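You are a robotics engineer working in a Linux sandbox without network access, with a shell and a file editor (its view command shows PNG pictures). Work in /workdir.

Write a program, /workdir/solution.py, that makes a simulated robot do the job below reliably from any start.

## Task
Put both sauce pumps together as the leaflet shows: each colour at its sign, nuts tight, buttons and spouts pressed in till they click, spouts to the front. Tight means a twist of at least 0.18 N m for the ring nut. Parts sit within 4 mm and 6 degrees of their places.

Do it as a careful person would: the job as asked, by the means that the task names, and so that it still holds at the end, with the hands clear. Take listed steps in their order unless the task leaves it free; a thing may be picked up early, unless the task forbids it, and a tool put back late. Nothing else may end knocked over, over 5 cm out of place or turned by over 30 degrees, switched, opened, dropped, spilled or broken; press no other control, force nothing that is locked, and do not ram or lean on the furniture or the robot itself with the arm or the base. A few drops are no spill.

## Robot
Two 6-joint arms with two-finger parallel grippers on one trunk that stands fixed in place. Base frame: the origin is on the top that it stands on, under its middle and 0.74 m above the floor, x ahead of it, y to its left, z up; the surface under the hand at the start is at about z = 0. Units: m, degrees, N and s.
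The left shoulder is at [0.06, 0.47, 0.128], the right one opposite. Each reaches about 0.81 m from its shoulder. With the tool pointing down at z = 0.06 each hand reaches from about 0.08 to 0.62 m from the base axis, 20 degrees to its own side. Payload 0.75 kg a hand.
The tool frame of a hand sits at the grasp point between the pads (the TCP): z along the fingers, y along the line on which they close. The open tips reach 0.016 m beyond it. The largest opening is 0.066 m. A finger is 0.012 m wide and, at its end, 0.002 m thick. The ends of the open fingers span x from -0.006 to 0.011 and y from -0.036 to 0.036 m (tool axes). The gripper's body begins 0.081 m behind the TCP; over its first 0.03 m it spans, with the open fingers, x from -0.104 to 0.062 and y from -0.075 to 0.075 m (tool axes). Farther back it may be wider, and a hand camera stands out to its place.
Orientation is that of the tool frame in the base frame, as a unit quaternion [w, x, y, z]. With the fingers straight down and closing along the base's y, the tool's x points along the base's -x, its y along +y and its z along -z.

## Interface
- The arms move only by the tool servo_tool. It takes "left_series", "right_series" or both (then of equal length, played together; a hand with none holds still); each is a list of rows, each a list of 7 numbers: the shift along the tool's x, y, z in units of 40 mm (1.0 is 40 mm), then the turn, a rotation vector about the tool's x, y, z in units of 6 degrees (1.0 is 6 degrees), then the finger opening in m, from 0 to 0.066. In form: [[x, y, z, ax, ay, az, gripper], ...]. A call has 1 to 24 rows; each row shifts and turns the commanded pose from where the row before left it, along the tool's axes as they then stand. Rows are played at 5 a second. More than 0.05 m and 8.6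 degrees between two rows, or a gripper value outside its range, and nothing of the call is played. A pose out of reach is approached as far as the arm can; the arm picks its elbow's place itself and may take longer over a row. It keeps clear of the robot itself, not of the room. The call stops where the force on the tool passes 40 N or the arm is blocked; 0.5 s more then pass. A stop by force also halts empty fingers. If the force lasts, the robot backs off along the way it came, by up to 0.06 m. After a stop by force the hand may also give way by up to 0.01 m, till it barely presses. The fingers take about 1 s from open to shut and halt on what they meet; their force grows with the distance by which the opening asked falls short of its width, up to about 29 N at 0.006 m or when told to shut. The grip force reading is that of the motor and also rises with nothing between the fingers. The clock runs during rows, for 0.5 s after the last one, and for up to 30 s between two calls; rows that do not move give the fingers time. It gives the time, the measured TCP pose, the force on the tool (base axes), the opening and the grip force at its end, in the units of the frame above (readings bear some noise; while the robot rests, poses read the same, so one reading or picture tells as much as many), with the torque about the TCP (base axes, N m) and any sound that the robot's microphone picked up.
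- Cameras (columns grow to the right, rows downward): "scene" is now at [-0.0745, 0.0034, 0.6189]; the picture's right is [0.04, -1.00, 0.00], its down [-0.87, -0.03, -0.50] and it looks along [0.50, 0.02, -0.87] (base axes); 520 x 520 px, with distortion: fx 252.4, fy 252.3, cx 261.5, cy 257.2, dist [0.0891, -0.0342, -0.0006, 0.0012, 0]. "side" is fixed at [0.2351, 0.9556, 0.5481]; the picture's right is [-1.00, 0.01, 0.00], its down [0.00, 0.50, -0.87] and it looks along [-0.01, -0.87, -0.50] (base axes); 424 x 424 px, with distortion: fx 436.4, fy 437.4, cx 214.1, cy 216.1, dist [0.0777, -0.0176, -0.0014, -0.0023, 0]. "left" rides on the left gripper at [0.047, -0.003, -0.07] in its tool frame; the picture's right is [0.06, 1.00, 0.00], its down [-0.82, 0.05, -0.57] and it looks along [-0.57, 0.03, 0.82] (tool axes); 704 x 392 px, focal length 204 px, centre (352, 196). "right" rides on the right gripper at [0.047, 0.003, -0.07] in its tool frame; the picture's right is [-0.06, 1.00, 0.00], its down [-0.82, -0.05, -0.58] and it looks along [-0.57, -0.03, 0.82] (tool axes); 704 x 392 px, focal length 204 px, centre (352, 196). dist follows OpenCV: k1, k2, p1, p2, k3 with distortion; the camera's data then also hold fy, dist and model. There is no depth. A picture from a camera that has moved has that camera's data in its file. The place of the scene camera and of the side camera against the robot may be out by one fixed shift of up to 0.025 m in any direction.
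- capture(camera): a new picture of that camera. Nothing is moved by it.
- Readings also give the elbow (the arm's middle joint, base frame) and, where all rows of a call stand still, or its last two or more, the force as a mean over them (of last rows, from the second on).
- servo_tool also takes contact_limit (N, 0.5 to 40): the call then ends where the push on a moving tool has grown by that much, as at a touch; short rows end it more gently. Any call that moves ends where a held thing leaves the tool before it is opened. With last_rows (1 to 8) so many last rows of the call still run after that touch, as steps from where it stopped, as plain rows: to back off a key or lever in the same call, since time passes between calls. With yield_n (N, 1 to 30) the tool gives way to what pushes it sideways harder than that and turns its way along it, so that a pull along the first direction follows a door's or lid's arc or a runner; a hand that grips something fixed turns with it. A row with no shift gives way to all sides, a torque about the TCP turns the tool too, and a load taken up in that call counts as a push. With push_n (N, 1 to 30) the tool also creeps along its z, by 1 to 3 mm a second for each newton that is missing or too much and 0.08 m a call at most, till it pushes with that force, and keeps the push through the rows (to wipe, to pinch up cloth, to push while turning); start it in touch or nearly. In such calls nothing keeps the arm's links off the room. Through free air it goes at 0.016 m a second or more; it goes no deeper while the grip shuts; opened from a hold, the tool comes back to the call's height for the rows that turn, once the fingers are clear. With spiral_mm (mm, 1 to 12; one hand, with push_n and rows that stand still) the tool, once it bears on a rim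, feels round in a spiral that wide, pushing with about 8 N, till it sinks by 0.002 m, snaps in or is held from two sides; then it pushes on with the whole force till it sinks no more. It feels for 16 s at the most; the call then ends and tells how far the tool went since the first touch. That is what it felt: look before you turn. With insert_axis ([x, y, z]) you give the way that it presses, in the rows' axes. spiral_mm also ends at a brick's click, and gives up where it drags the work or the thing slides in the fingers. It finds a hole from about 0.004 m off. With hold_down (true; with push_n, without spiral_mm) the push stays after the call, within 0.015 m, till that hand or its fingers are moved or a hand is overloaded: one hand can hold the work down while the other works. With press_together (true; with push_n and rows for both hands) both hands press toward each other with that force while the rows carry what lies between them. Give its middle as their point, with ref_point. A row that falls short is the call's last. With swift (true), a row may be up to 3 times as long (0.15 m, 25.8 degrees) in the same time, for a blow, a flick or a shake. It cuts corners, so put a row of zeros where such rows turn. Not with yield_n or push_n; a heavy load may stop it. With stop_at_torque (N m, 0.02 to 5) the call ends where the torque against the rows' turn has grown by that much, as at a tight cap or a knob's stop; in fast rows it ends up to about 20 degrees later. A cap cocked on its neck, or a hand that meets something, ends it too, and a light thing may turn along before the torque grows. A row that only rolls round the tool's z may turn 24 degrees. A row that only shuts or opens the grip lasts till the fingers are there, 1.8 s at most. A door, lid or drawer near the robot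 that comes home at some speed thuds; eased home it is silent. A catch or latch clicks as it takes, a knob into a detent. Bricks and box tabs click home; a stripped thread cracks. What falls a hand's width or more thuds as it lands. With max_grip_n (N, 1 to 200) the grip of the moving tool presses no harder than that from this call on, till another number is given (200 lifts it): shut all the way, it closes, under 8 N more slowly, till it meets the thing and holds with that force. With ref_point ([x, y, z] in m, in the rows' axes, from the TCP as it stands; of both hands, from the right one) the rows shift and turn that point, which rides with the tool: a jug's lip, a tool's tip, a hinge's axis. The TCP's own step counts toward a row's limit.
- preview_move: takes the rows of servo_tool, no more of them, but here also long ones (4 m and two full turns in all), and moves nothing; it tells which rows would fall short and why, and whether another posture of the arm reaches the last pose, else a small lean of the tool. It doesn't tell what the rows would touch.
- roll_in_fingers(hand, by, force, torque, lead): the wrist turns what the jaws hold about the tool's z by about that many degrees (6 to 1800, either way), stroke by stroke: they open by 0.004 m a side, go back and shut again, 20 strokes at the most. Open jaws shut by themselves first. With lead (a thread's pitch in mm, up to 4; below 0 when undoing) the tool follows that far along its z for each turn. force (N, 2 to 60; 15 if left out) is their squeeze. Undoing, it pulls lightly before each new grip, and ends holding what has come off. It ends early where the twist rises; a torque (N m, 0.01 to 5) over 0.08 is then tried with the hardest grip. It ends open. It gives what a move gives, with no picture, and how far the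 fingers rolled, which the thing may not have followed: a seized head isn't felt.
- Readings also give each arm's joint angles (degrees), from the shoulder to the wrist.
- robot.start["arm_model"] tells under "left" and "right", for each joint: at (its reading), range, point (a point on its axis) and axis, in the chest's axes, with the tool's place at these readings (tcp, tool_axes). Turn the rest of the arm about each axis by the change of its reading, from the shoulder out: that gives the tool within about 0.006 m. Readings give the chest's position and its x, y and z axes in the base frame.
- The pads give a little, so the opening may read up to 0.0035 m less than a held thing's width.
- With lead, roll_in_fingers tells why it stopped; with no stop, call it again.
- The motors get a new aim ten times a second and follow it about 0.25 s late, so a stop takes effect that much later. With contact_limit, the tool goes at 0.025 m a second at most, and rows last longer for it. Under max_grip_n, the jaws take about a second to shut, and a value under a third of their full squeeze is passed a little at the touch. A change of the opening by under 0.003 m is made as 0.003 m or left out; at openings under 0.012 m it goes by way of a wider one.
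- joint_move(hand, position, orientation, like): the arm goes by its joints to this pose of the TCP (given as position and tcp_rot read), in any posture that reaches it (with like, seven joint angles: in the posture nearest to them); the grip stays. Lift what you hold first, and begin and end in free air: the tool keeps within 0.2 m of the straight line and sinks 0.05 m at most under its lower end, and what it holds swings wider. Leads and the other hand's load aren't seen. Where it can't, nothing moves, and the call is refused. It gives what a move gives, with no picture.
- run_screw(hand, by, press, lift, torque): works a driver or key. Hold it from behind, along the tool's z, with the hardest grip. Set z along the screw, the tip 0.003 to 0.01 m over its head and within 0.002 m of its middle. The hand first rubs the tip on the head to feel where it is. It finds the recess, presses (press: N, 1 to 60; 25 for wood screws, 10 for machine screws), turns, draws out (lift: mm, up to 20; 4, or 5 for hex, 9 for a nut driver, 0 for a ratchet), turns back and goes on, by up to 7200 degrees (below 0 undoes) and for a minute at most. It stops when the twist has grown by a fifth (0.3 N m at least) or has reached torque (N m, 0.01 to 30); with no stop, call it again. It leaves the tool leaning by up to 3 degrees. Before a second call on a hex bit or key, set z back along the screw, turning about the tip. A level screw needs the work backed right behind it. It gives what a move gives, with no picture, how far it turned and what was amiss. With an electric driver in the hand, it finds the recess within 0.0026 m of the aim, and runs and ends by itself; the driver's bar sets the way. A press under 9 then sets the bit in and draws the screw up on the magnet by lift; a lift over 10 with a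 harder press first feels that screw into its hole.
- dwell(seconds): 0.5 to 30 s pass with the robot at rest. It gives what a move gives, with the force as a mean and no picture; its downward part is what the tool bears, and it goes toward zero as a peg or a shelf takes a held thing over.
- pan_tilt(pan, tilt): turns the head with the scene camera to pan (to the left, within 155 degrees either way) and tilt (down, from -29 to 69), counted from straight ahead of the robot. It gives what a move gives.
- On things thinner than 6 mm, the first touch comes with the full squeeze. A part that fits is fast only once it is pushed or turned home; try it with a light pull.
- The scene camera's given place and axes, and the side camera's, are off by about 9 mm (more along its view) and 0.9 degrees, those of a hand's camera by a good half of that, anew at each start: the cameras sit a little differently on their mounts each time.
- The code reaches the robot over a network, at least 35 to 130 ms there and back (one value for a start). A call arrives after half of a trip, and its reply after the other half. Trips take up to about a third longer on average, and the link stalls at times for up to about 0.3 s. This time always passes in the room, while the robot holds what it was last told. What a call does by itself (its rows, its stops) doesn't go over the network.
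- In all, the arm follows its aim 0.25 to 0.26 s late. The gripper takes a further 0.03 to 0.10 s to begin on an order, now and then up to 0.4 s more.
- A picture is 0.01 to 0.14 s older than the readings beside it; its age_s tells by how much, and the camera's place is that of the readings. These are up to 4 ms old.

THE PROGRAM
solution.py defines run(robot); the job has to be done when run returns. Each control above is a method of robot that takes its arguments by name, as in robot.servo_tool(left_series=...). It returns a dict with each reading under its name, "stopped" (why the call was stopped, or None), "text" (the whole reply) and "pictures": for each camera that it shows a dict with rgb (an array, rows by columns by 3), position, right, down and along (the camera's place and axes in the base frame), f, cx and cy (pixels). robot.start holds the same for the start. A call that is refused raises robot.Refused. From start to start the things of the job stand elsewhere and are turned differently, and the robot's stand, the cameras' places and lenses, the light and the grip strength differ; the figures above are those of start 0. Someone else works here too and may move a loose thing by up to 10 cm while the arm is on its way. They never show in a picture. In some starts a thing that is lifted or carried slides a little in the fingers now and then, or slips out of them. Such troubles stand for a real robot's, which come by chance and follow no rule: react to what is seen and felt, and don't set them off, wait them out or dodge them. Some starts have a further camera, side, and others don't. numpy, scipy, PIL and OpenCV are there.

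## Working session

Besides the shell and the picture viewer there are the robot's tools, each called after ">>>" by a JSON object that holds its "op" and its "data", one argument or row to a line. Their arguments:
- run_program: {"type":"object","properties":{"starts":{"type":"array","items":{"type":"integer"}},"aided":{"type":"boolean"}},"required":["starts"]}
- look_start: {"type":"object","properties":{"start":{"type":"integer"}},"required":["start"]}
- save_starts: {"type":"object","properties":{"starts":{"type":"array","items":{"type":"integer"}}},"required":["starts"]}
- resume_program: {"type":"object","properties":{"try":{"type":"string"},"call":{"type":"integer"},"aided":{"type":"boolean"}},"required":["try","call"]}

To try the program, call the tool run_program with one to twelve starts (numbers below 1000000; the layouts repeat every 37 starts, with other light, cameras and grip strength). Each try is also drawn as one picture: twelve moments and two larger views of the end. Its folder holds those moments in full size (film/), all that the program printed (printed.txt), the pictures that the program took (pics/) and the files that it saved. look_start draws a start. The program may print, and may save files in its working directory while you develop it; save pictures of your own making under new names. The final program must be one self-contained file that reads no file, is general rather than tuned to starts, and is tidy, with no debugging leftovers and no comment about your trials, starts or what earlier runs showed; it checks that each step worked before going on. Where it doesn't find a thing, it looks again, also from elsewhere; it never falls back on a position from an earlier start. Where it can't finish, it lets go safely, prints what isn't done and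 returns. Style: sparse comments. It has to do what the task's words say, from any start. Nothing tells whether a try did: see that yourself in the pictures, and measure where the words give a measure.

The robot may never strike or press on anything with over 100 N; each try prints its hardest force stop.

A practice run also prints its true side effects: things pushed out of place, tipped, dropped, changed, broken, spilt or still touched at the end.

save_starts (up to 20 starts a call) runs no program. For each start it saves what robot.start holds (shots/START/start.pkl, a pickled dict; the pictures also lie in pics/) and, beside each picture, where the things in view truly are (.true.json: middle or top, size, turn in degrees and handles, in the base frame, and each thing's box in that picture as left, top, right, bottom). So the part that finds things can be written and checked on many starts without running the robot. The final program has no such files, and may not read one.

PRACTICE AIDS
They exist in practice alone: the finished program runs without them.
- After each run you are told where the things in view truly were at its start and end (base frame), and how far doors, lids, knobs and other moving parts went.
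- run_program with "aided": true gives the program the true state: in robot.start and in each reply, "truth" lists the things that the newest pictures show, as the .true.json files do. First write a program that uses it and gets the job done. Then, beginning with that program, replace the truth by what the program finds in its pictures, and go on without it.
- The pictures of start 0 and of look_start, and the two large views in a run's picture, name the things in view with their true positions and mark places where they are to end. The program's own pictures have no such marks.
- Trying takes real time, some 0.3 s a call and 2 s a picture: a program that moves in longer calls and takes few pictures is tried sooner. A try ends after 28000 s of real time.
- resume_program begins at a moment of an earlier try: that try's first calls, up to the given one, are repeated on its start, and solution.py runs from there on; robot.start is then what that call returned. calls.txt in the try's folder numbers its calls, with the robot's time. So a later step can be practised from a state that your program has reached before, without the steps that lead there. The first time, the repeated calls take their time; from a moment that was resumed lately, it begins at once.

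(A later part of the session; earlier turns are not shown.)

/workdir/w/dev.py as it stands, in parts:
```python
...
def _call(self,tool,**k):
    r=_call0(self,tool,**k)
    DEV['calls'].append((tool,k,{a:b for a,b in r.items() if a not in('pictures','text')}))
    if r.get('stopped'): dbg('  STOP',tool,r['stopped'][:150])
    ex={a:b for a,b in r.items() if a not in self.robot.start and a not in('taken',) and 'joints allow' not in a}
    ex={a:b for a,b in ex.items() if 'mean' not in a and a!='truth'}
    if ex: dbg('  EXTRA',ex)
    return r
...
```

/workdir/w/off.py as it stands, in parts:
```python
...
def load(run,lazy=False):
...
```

View /workdir/w/a.png

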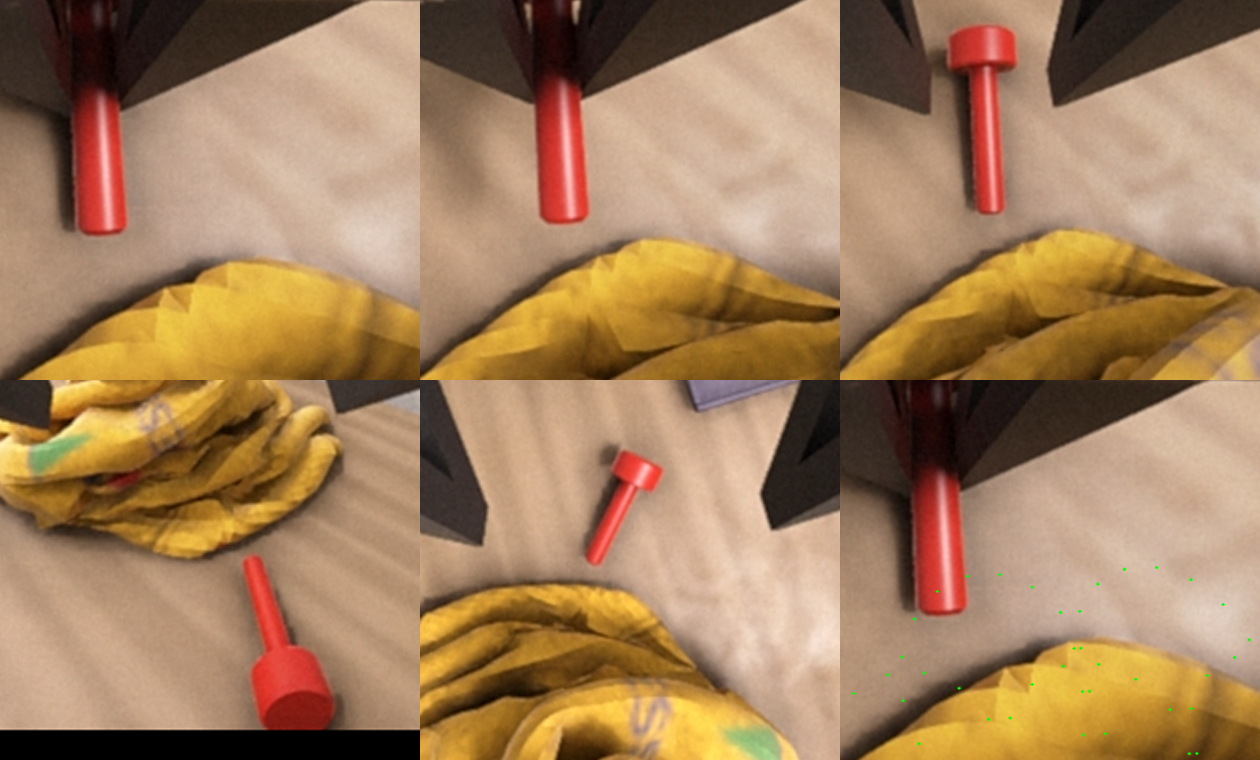

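```bash
cd /workdir; for d in runs/02[7-9]* runs/03[0-5]* runs/039*; do grep -H -B6 -E "STOP.*left the|has left the fingers" $d/dbg.txt 2>/dev/null | grep -E "take|left the" | cut -c1-170; done | head -30; echo; sed -n '/^\[11[0-9][0-9]\]/,$p' runs/039_start42/dbg.txt | grep -v "press\|hone" | head -75 | cut -c1-165
```

```text
runs/032_start24/dbg.txt-[580] take right spout tilt 1 [ 0.4  -0.42  0.01] 
runs/032_start24/dbg.txt:[587]   STOP servo_tool stopped in row 8 (right hand): the held thing left the tool; the commanded pose is now the measured one
runs/032_start24/dbg.txt-[587]   EXTRA {'stopped in row 8 (right hand)': 'the held thing left the tool; the commanded pose is now the measured one'}
runs/032_start24/dbg.txt:[587] TROUBLE the spout has left the fingers
runs/033_start24/dbg.txt-[580] take right spout tilt 1 [ 0.4  -0.42  0.01] 
runs/033_start24/dbg.txt:[587]   STOP servo_tool stopped in row 8 (right hand): the held thing left the tool; the commanded pose is now the measured one
runs/033_start24/dbg.txt-[587]   EXTRA {'stopped in row 8 (right hand)': 'the held thing left the tool; the commanded pose is now the measured one'}
runs/033_start24/dbg.txt:[587] TROUBLE the spout has left the fingers
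runs/035_start22/dbg.txt-[74] take left barrel tilt 0 [0.41 0.44 0.01] 
runs/035_start22/dbg.txt:[84]   STOP servo_tool stopped in row 6 (left hand): the held thing left the tool; the commanded pose is now the measured one
runs/035_start22/dbg.txt-[84]   EXTRA {'stopped in row 6 (left hand)': 'the held thing left the tool; the commanded pose is now the measured one'}
runs/035_start22/dbg.txt:[84] TROUBLE the barrel has left the fingers
runs/035_start30/dbg.txt-[98] take right barrel tilt 0 [ 0.36 -0.21  0.01] 
runs/035_start30/dbg.txt:[112]   STOP servo_tool stopped in row 14 (right hand): the held thing left the tool; the commanded pose is now the measured one
runs/039_start69/dbg.txt-[1124] take right spout tilt 1 [ 0.44 -0.42  0.01] 
runs/039_start69/dbg.txt:[1133]   STOP servo_tool stopped in row 8 (right hand): the held thing left the tool; the commanded pose is now the measured one
runs/039_start69/dbg.txt-[1133]   EXTRA {'stopped in row 8 (right hand)': 'the held thing left the tool; the commanded pose is now the measured one'}
runs/039_start69/dbg.txt:[1134] TROUBLE the spout has left the fingers

[1100]   EXTRA {'stops so far': '1, the hardest at 40 N'}
[1102]   EXTRA {'stops so far': '1, the hardest at 40 N'}
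[1103]   EXTRA {'stops so far': '1, the hardest at 40 N'}
[1105]   EXTRA {'stops so far': '1, the hardest at 40 N'}
[1107]   EXTRA {'stops so far': '1, the hardest at 40 N'}
[1109]   EXTRA {'stops so far': '1, the hardest at 40 N'}
[1111]   EXTRA {'stops so far': '1, the hardest at 40 N'}
[1113]   EXTRA {'stops so far': '1, the hardest at 40 N'}
[1114]   EXTRA {'stops so far': '1, the hardest at 40 N'}
[1116]   EXTRA {'stops so far': '1, the hardest at 40 N'}
[1118]   EXTRA {'stops so far': '1, the hardest at 40 N'}
[1120]   EXTRA {'stops so far': '1, the hardest at 40 N'}
[1122]   EXTRA {'stops so far': '1, the hardest at 40 N'}
[1124]   EXTRA {'stops so far': '1, the hardest at 40 N'}
[1125]   EXTRA {'stops so far': '1, the hardest at 40 N'}
[1127]   EXTRA {'stops so far': '1, the hardest at 40 N'}
[1129]   EXTRA {'stops so far': '1, the hardest at 40 N'}
[1130] LOOKED 33 {} spo46 spo46(t94 [160. 204.  12.] ERR 1,1,2 t94/95)
[1130] DETOUR? inf 5.0
[1130] STEP spout red 5.0 [1.8, 1.8, inf, inf]
[1130] take left spout tilt 18 [0.16 0.2  0.01] lying
[1131]   EXTRA {'stops so far': '1, the hardest at 40 N'}
[1132]   EXTRA {'stops so far': '1, the hardest at 40 N'}
[1133]   EXTRA {'stops so far': '1, the hardest at 40 N'}
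[1134]   relocate [ 0.77 -0.93  0.1 ] score 0.49
[1135]   EXTRA {'stops so far': '1, the hardest at 40 N'}
[1136]   EXTRA {'stops so far': '1, the hardest at 40 N'}
[1137]   EXTRA {'stops so far': '1, the hardest at 40 N'}
[1138]   EXTRA {'stops so far': '1, the hardest at 40 N'}
[1139]   EXTRA {'stops so far': '1, the hardest at 40 N'}
[1139]   miss [-0.14  1.08  0.88] width 9.4 ERR 0,1,3 t94/95
[1141]   EXTRA {'stops so far': '1, the hardest at 40 N'}
[1142]   in hand [-0.17  0.1   0.07] [-0.03  0.02  0.03] score 0.43 width 9.4 ERR 1,1,3 t94/95
[1143]   EXTRA {'stops so far': '1, the hardest at 40 N'}
[1144]   EXTRA {'stops so far': '1, the hardest at 40 N'}
[1145]   EXTRA {'stops so far': '1, the hardest at 40 N'}
[1146]   in hand [-0.03 -0.2  -0.06] [-0.17 -0.18  0.21] score 0.36 width 9.4 ERR 1,1,0 t9/8
[1146]   stand moved [ 0.1  -0.58 -0.  ] 0.0 score 0.45 n 76
[1147]   EXTRA {'stops so far': '1, the hardest at 40 N'}
[1148]   EXTRA {'stops so far': '1, the hardest at 40 N'}
[1149]   EXTRA {'stops so far': '1, the hardest at 40 N'}
[1150]   EXTRA {'stops so far': '1, the hardest at 40 N'}
[1151]   EXTRA {'stops so far': '1, the hardest at 40 N'}
[1152]   in hand [0.   0.04 0.03] [ 0.49 -0.23 -0.13] score 0.26 width 9.4 ERR 1,1,1 t0/2
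[1153]   EXTRA {'stops so far': '1, the hardest at 40 N'}
[1154]   EXTRA {'stops so far': '1, the hardest at 40 N'}
[1155]   in hand [-0.   -0.12  0.  ] [ 1.31 -0.2  -0.36] score 0.31 width 9.4 ERR 1,1,-0 t2/6
[1155]   sunk [ 1.23 -0.98 -9.02] [-1.6  4.9  2.8]
[1156]   EXTRA {'stops so far': '1, the hardest at 40 N'}
[1157]   EXTRA {'stops so far': '1, the hardest at 40 N'}
[1158]   relocate [1.69 3.01 0.  ] score 0.19
[1158] TROUBLE the spout is not where it was
[1159]   EXTRA {'stops so far': '1, the hardest at 40 N'}
[1160]   EXTRA {'stops so far': '1, the hardest at 40 N'}
[1161]   EXTRA {'heard': 'thud', 'stops so far': '1, the hardest at 40 N'}
[1163]   EXTRA {'stops so far': '1, the hardest at 40 N'}
[1165]   EXTRA {'stops so far': '1, the hardest at 40 N'}
[1167]   EXTRA {'stops so far': '1, the hardest at 40 N'}
[1169]   EXTRA {'stops so far': '1, the hardest at 40 N'}
[1171]   EXTRA {'stops so far': '1, the hardest at 40 N'}
[1172]   EXTRA {'stops so far': '1, the hardest at 40 N'}
[1174]   EXTRA {'stops so far': '1, the hardest at 40 N'}
[1175]   EXTRA {'stops so far': '1, the hardest at 40 N'}
[1177]   EXTRA {'stops so far': '1, the hardest at 40 N'}
[1179]   EXTRA {'stops so far': '1, the hardest at 40 N'}
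[1181]   EXTRA {'stops so far': '1, the hardest at 40 N'}
[1182]   EXTRA {'stops so far': '1, the hardest at 40 N'}
[1184]   EXTRA {'stops so far': '1, the hardest at 40 N'}
[1186]   EXTRA {'stops so far': '1, the hardest at 40 N'}
[1188]   EXTRA {'stops so far': '1, the hardest at 40 N'}
[1190]   EXTRA {'stops so far': '1, the hardest at 40 N'}
[1192]   EXTRA {'stops so far': '1, the hardest at 40 N'}
[1193]   EXTRA {'stops so far': '1, the hardest at 40 N'}
[1195]   EXTRA {'stops so far': '1, the hardest at 40 N'}
[1197]   EXTRA {'stops so far': '1, the hardest at 40 N'}
```

```bash
cd /workdir; sed -i "s/if 'mean' not in a and a!='truth'}/if 'mean' not in a and a not in('truth','stops so far') and 'stopped in' not in a}/" w/dev.py; f(){ grep -v "stops so far\|EXTRA {'stopped" $1 | awk -v a=$2 -v b=$3 '{n=substr($1,2,length($1)-2)+0} n>=a&&n<=b' | cut -c1-${4:-165}; }; declare -f f > w/f.sh; f runs/039_start69/dbg.txt 1124 1500 | grep -v "press\|hone"; echo; f runs/032_start24/dbg.txt 580 588; grep -n "" runs/040_start106/calls.txt | sed -n '500,660p' | awk '{printf "%s %s; ",$2,$4}' | cut -c1-100; cat runs/040_start106/printed.txt
```

```text
[1124]   stand moved [-0.05  0.18 -0.29] 0.1 score 0.53 n 130
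[1124]   seated yellow button 2.23
[1124]    T yellow pump button [319. -91. 188.] tilt 0 dyaw 22 stand [314. -29.  71.] -99.0
[1124] STATE 1124
[1124] STEP spout yellow 3.4 [4.6, 3.4, 1.0, 4.6]
[1124] take right spout tilt 1 [ 0.44 -0.42  0.01] 
[1126]   relocate [-0.09  0.27 -0.04] score 0.50
[1131]   miss [ 0.66  0.05 -1.29] width 9.7 ERR 1,-0,-1 t0/2
[1133]   STOP servo_tool stopped in row 8 (right hand): the held thing left the tool; the commanded pose is now the measured one
[1134] TROUBLE the spout has left the fingers
[1209] LOOKED 32 {} spo47 spo35(t95 [ 450. -398.   24.] ERR 4,5,-12 t95/119)
[1209] DETOUR? inf 12.8
[1209] STEP spout yellow 12.8 [1.5, 5.7, inf, inf]
[1209] take right spout tilt 45 [ 0.45 -0.4   0.02] lying
[1211]   relocate [-2.14 -1.44  0.09] score 0.37
[1216]   miss [ 0.26  0.01 -0.98] width 8.5 ERR 2,2,-10 t95/120
[1219]   in hand MOVED [-7.37  0.88 -8.12] [ -0.54 -14.98  -0.79] score 0.40 width 8.4 ERR 2,5,-6 t109/120
[1220] FORCED DROP spout [ 0.34 -0.22  0.12]
[1222] TROUBLE forced
[1301] LOOKED 34 {} spo48 spo56(t93 [ 291. -171.   19.] ERR 1,2,1 t93/95)
[1301] DETOUR? inf 11.4
[1301] STEP spout yellow 11.4 [2.7, 7.4, inf, inf]
[1301] take right spout tilt 18 [ 0.29 -0.17  0.02] lying
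[1303]   relocate [ 0.32  0.22 -0.07] score 0.37
[1308]   miss [-0.63  0.33  1.27] width 9.7 ERR -1,2,0 t93/95
[1311]   in hand [0.06 0.3  0.04] [-0.11 -0.03  0.5 ] score 0.16 width 9.7 ERR 0,1,0 t93/95
[1314]   in hand [ 2.34 -0.02  2.31] [-0.06 -2.8  -0.04] score 0.21 width 9.7 ERR -1,1,-0 t5/5
[1314]   stand moved [ 0.26  0.27 -0.45] 0.1 score 0.47 n 187
[1322]   in hand [-0.02  0.06  0.08] [ 0.09 -0.08  0.1 ] score 0.00 width 9.7 ERR -1,1,3 t3/5
[1328]   in hand [-0.01  0.05  0.04] [0.06 0.06 0.01] score -0.01 width 9.7 ERR -1,0,3 t0/2
[1330]   in hand [ 0.02  0.03 -0.06] [3.53 0.16 0.82] score -0.00 width 9.7 ERR 1,1,3 t1/2
[1330]   sunk [-0.61  0.09 -8.13] [-1.3  0.2  2.4]
[1333]   relocate [-13.5   13.84   0.19] score 0.14
[1333] TROUBLE the spout is not where it was
[1406] LOOKED 31 {} spo0 spo46
[1406] STEP spout red 3.2 [2.1, 1.8, 3.2, inf]
[1406] take left spout tilt 2 [0.45 0.2  0.01] 
[1410]   relocate [ 0.51 -0.84 -0.05] score 0.43
[1413]   miss [ 0.28 -0.23 -1.16] width 9.7 ERR -1,-1,-2 t2/2
[1416]   in hand MOVED [0.39 0.27 0.  ] [ 0.33  0.2  -7.61] score 0.34 width 10.4 ERR 3,-8,2 t3/7
[1419]   in hand [-0.15  0.37 -0.  ] [ 0.29 -0.15 -7.26] score 0.13 width 9.9 ERR -11,14,17 t4/45
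[1419]   stand moved [-0.22 -1.11  0.06] 0.0 score 0.16 n 176
[1419] TROUBLE the stand is not where it was
[1421]   EXTRA {'heard': 'thud'}
[1460] LOOKED 17 {'spout': 1} spo0
[1465]   in hand [-0.24  0.28 -0.01] [ 0.43 -0.26 -7.09] score 0.12 width 9.7 ERR -11,11,21 t2/47
[1465]   stand moved [-0.54 -2.77 -0.07] -0.1 score 0.36 n 162
[1469]   in hand [-0.34  0.23 -0.01] [ 0.52 -0.34 -7.07] score 0.12 width 9.7 ERR -11,13,21 t0/45
[1471]   in hand [-0.48  0.21 -0.01] [ 0.54 -0.48 -7.06] score 0.13 width 9.7 ERR -10,12,22 t2/44
[1471]   sunk [  0.06  -0.66 -10.25] [ 1.7 -3.8 -0.5]
[1485]   BLOCKED
[1487]   in hand [-0.28 -0.16 -0.01] [ 0.57 -0.28 -7.18] score 0.16 width 9.4 ERR -24,17,25 t6/82
[1487] TROUBLE the spout does not go in
[1491]   in hand [-0.03 -0.43 -0.  ] [ 0.64 -0.07 -6.39] score 0.15 width 8.1 ERR -29,12,22 t2/88
[1491]   stand moved [-0.43 -2.54  0.06] -0.1 score 0.32 n 160

[580]   stand moved [-0.34  0.06 -0.27] -0.0 score 0.47 n 102
[580]   seated yellow button 2.12
[580]    T yellow pump button [280.  32. 188.] tilt 0 dyaw -151 stand [297. -27.  71.] 92.0
[580] STATE 580
[580] STEP spout red 0.9 [0.9, 3.2, inf, 0.8]
[580] take right spout tilt 1 [ 0.4  -0.42  0.01] 
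[582]   relocate [ 1.47 -0.21 -0.04] score 0.43
[585]   miss [-0.04  0.05 -1.2 ] width 9.5 ERR -0,-0,3 t0/2
[587]   STOP servo_tool stopped in row 8 (right hand): the held thing left the tool; the commanded pose is now the measured one
[587] TROUBLE the spout has left the fingers
971.1 servo_tool; 971.2 capture; 972.3 servo_tool; 973.6 servo_tool; 974.8 servo_tool; 977.4 servo_t
Trying again: the spout has left the fingers
Both pumps are put together.
```

```bash
cd /workdir; . w/f.sh; f runs/039_start73/dbg.txt 60 570 190 | grep -E "STEP|take|TROUBLE|STOP|LOOKED|EXTRA|FORCED|SEEK|SURVEY|DETOUR" ; python3 - <<'X'
import pickle,numpy as np
D=pickle.load(open('/workdir/runs/039_start73/log.pkl','rb'))
last=None
for i,c in enumerate(D['calls'][:600]):
    T=c[2].get('truth')
    if T:
        T=T['things'] if isinstance(T,dict) else T
        s=sorted((tuple(np.round(t['centre'],2)),round(t['tilt'],-1)) for t in T if t['name']=='spout' and t['centre'][1]>-0.1)
        if s and s!=last: print(i,s);last=s
X
```

```text
[74] SURVEY {} but75 but72 plu56 plu62 nut55 nut49 bar62 bar53 spo49 spo46 spr49 spr39 bal60 bal47
[74] STEP barrel yellow 0.6 [0.5, 0.6, 0.5, 0.6]
[74] take left barrel tilt 8 [0.37 0.35 0.01] 
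[97] STEP barrel red 0.4 [0.4]
[97] take right barrel tilt 0 [ 0.48 -0.17  0.  ] 
[122] STEP ball yellow 2.3 [1.2, 1.3, 2.2, 2.3]
[122] take left ball tilt 0 [0.45 0.35 0.02] 
[141] STEP ball red 1.2 [1.2]
[141] take right ball tilt 0 [ 0.41 -0.56  0.01] 
[159] STEP spring yellow 0.8 [0.5, 0.6, 0.8, 0.8]
[159] take left spring tilt 9 [0.39 0.21 0.01] 
[169] FORCED DROP spring [0.35 0.12 0.15]
[170]   EXTRA {'heard': 'thud'}
[171] TROUBLE forced
[244] LOOKED 32 {} but75 but68 plu59 plu65 nut49 nut49 spo49 spo44 spr47 spr28(t89 [413. 163.  19.] ERR -1,1,-1 t89/90)
[244] DETOUR? inf inf
[244] STEP spring yellow inf [0.5, 0.7, inf, inf]
[244] TROUBLE there is no way to bring the spring
[322] LOOKED 34 {} but75 but70 plu55 plu63 nut60 nut49 spo49 spo45 spr49 spr25(t88 [412. 164.  20.] ERR -2,2,1 t88/90)
[322] DETOUR? inf 29.2
[322] STEP spring yellow 29.2 [0.5, 0.6, inf, inf]
[322] take left spring tilt 25 [0.41 0.16 0.02] lying
[333]   EXTRA {'heard': 'thud'}
[341] STEP spring yellow 0.5 [0.5, 0.6, 0.5, 0.5]
[341] take left spring tilt 0 [ 0.19  0.17 -0.  ] 
[365] STEP spring red 0.5 [0.5]
[365] take right spring tilt 0 [ 0.41 -0.24  0.01] 
[389] STEP plunger yellow 0.2 [0.1, 0.2]
[389] take left yellow plunger tilt 9 [0.41 0.27 0.01] 
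[401] FORCED DROP yellow plunger [0.35 0.08 0.16]
[402]   EXTRA {'heard': 'thud'}
[403] TROUBLE forced
[480] LOOKED 33 {} but70 but74 plu56 plu62 nut61 nut48 spo50 spo42(t94 [47. 32.  9.] ERR -1,-5,-4 t94/95)
[480] STEP plunger yellow 0.4 [0.1, 0.4]
[480] take left yellow plunger tilt 8 [0.37 0.07 0.  ] 
[509] STEP plunger red 0.1 [0.1]
[509] take right red plunger tilt 0 [ 0.35 -0.27  0.01] 
[532] STEP nut yellow 1.0 [1.0, 1.0, 0.5, 0.6]
[532] take left nut tilt 1 [0.28 0.34 0.01] 
[561] STEP nut red 0.5 [0.5]
[561] take right nut tilt 1 [ 0.29 -0.23  0.01] 
[566]   STOP servo_tool stopped in row 7 (right hand): the force on the tool passed its limit at 57 N (the readings are from after the stop); the commanded pose is now the me
[566] TROUBLE something is in the way to the nut
0 [((np.float64(0.4), np.float64(0.17), np.float64(0.04)), 0)]
325 [((np.float64(0.4), np.float64(0.16), np.float64(0.04)), 0)]
329 [((np.float64(0.4), np.float64(0.16), np.float64(0.05)), 0)]
332 [((np.float64(0.05), np.float64(0.08), np.float64(0.01)), 100)]
```

```bash
cd /workdir; . w/f.sh; f runs/039_start73/dbg.txt 561 680 190 | head -12; python3 - <<'X'
import pickle,numpy as np
D=pickle.load(open('/workdir/runs/039_start73/log.pkl','rb'))
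last=None
for i,c in list(enumerate(D['calls']))[480:660]:
    T=c[2].get('truth')
    if T:
        T=T['things'] if isinstance(T,dict) else T
        s=sorted((t['name'],tuple(map(float,np.round(t['centre'],3)))) for t in T if ('nut' in t['name'] or 'purple' in t['name']) and t['centre'][1]<-0.1)
        if len(s)>1 and s!=last: print(i,s);last=s
    if 561<=i<=567: print(i,c[0],c[2].get('right_position'),c[2].get('right_contact_force'))
X
grep -h "STOP.*force" runs/0[23]*/dbg.txt | cut -c1-110 | sort | uniq -c | sort -rn | head -20
```

```text
[561]   stand moved [-0.22 -0.42 -0.8 ] 0.0 score 0.63 n 229
[561]   seated nut 2.47
[561]    T ring nut [268.   3. 152.] tilt 0 dyaw 130 stand [210. -20.  71.] 8.0
[561] STATE 561
[561] STEP nut red 0.5 [0.5]
[561] take right nut tilt 1 [ 0.29 -0.23  0.01] 
[564]   relocate [0.34 1.38 0.01] score 0.38
[566]   STOP servo_tool stopped in row 7 (right hand): the force on the tool passed its limit at 57 N (the readings are from after the stop); the commanded pose is now the me
[566] TROUBLE something is in the way to the nut
[654] SEEK spout [0.27 0.37 0.01] 3 ['spout']
[661] SEEK spout [0.08 0.05 0.07] 3 ['spout']
[661] LOOKED 34 {} but76 but71 nut51 spo49 spo43(t95 [43. 35.  8.] ERR -0,-3,-4 t95/95)
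480 [('purple parts tray', (0.34, -0.31, 0.015)), ('ring nut', (0.285, -0.235, 0.022))]
561 servo_tool [0.2587, -0.4179, 0.3513] [1.1, -0.2, -0.5]
562 servo_tool [0.2903, -0.2368, 0.0987] [3.2, 2.2, -0.6]
563 capture None None
564 [('purple parts tray', (0.34, -0.31, 0.015)), ('ring nut', (0.335, -0.232, 0.022))]
564 servo_tool [0.2869, -0.2382, 0.0725] [-7.0, -5.4, -4.0]
565 [('purple parts tray', (0.34, -0.31, 0.015)), ('ring nut', (0.336, -0.232, 0.022))]
565 servo_tool [0.288, -0.2375, 0.0529] [-6.1, -3.9, -0.5]
566 [('purple parts tray', (0.34, -0.31, 0.015)), ('ring nut', (0.335, -0.231, 0.022))]
566 servo_tool [0.2905, -0.2354, 0.1077] [3.4, 5.1, -0.2]
567 joint_move [0.2905, -0.2353, 0.1077] [1.8, 1.7, 1.6]
      1 [998]   STOP servo_tool stopped in row 2 (right hand): the force on the tool passed its limit at 40 N (the rea
      1 [996]   STOP servo_tool stopped in row 2 (right hand): the force on the tool passed its limit at 40 N (the rea
      1 [978]   STOP servo_tool stopped in row 2 (right hand): the force on the tool passed its limit at 40 N (the rea
      1 [973]   STOP servo_tool stopped in row 2 (right hand): the force on the tool passed its limit at 40 N (the rea
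      1 [972]   STOP servo_tool stopped in row 8 (left hand): the force on the tool passed its limit at 40 N (the read
      1 [952]   STOP servo_tool stopped in row 2 (right hand): the force on the tool passed its limit at 40 N (the rea
      1 [914]   STOP servo_tool stopped in row 2 (right hand): the force on the tool passed its limit at 40 N (the rea
      1 [879]   STOP servo_tool stopped in row 2 (right hand): the force on the tool passed its limit at 40 N (the rea
      1 [840]   STOP servo_tool stopped in row 2 (right hand): the force on the tool passed its limit at 40 N (the rea
      1 [820]   STOP servo_tool stopped in row 2 (right hand): the force on the tool passed its limit at 40 N (the rea
      1 [796]   STOP servo_tool stopped in row 2 (right hand): the force on the tool passed its limit at 40 N (the rea
      1 [782]   STOP servo_tool stopped in row 2 (right hand): the force on the tool passed its limit at 40 N (the rea
      1 [773]   STOP servo_tool stopped in row 2 (right hand): the force on the tool passed its limit at 40 N (the rea
      1 [750]   STOP servo_tool stopped in row 2 (right hand): the force on the tool passed its limit at 40 N (the rea
      1 [743]   STOP servo_tool stopped in row 2 (right hand): the force on the tool passed its limit at 40 N (the rea
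      1 [725]   STOP servo_tool stopped in row 2 (right hand): the force on the tool passed its limit at 40 N (the rea
      1 [589]   STOP servo_tool stopped in row 2 (right hand): the force on the tool passed its limit at 40 N (the rea
      1 [566]   STOP servo_tool stopped in row 7 (right hand): the force on the tool passed its limit at 57 N (the rea
      1 [1540]   STOP servo_tool stopped in row 2 (left hand): the force on the tool passed its limit at 40 N (the rea
      1 [1518]   STOP servo_tool stopped in row 2 (left hand): the force on the tool passed its limit at 40 N (the rea
```

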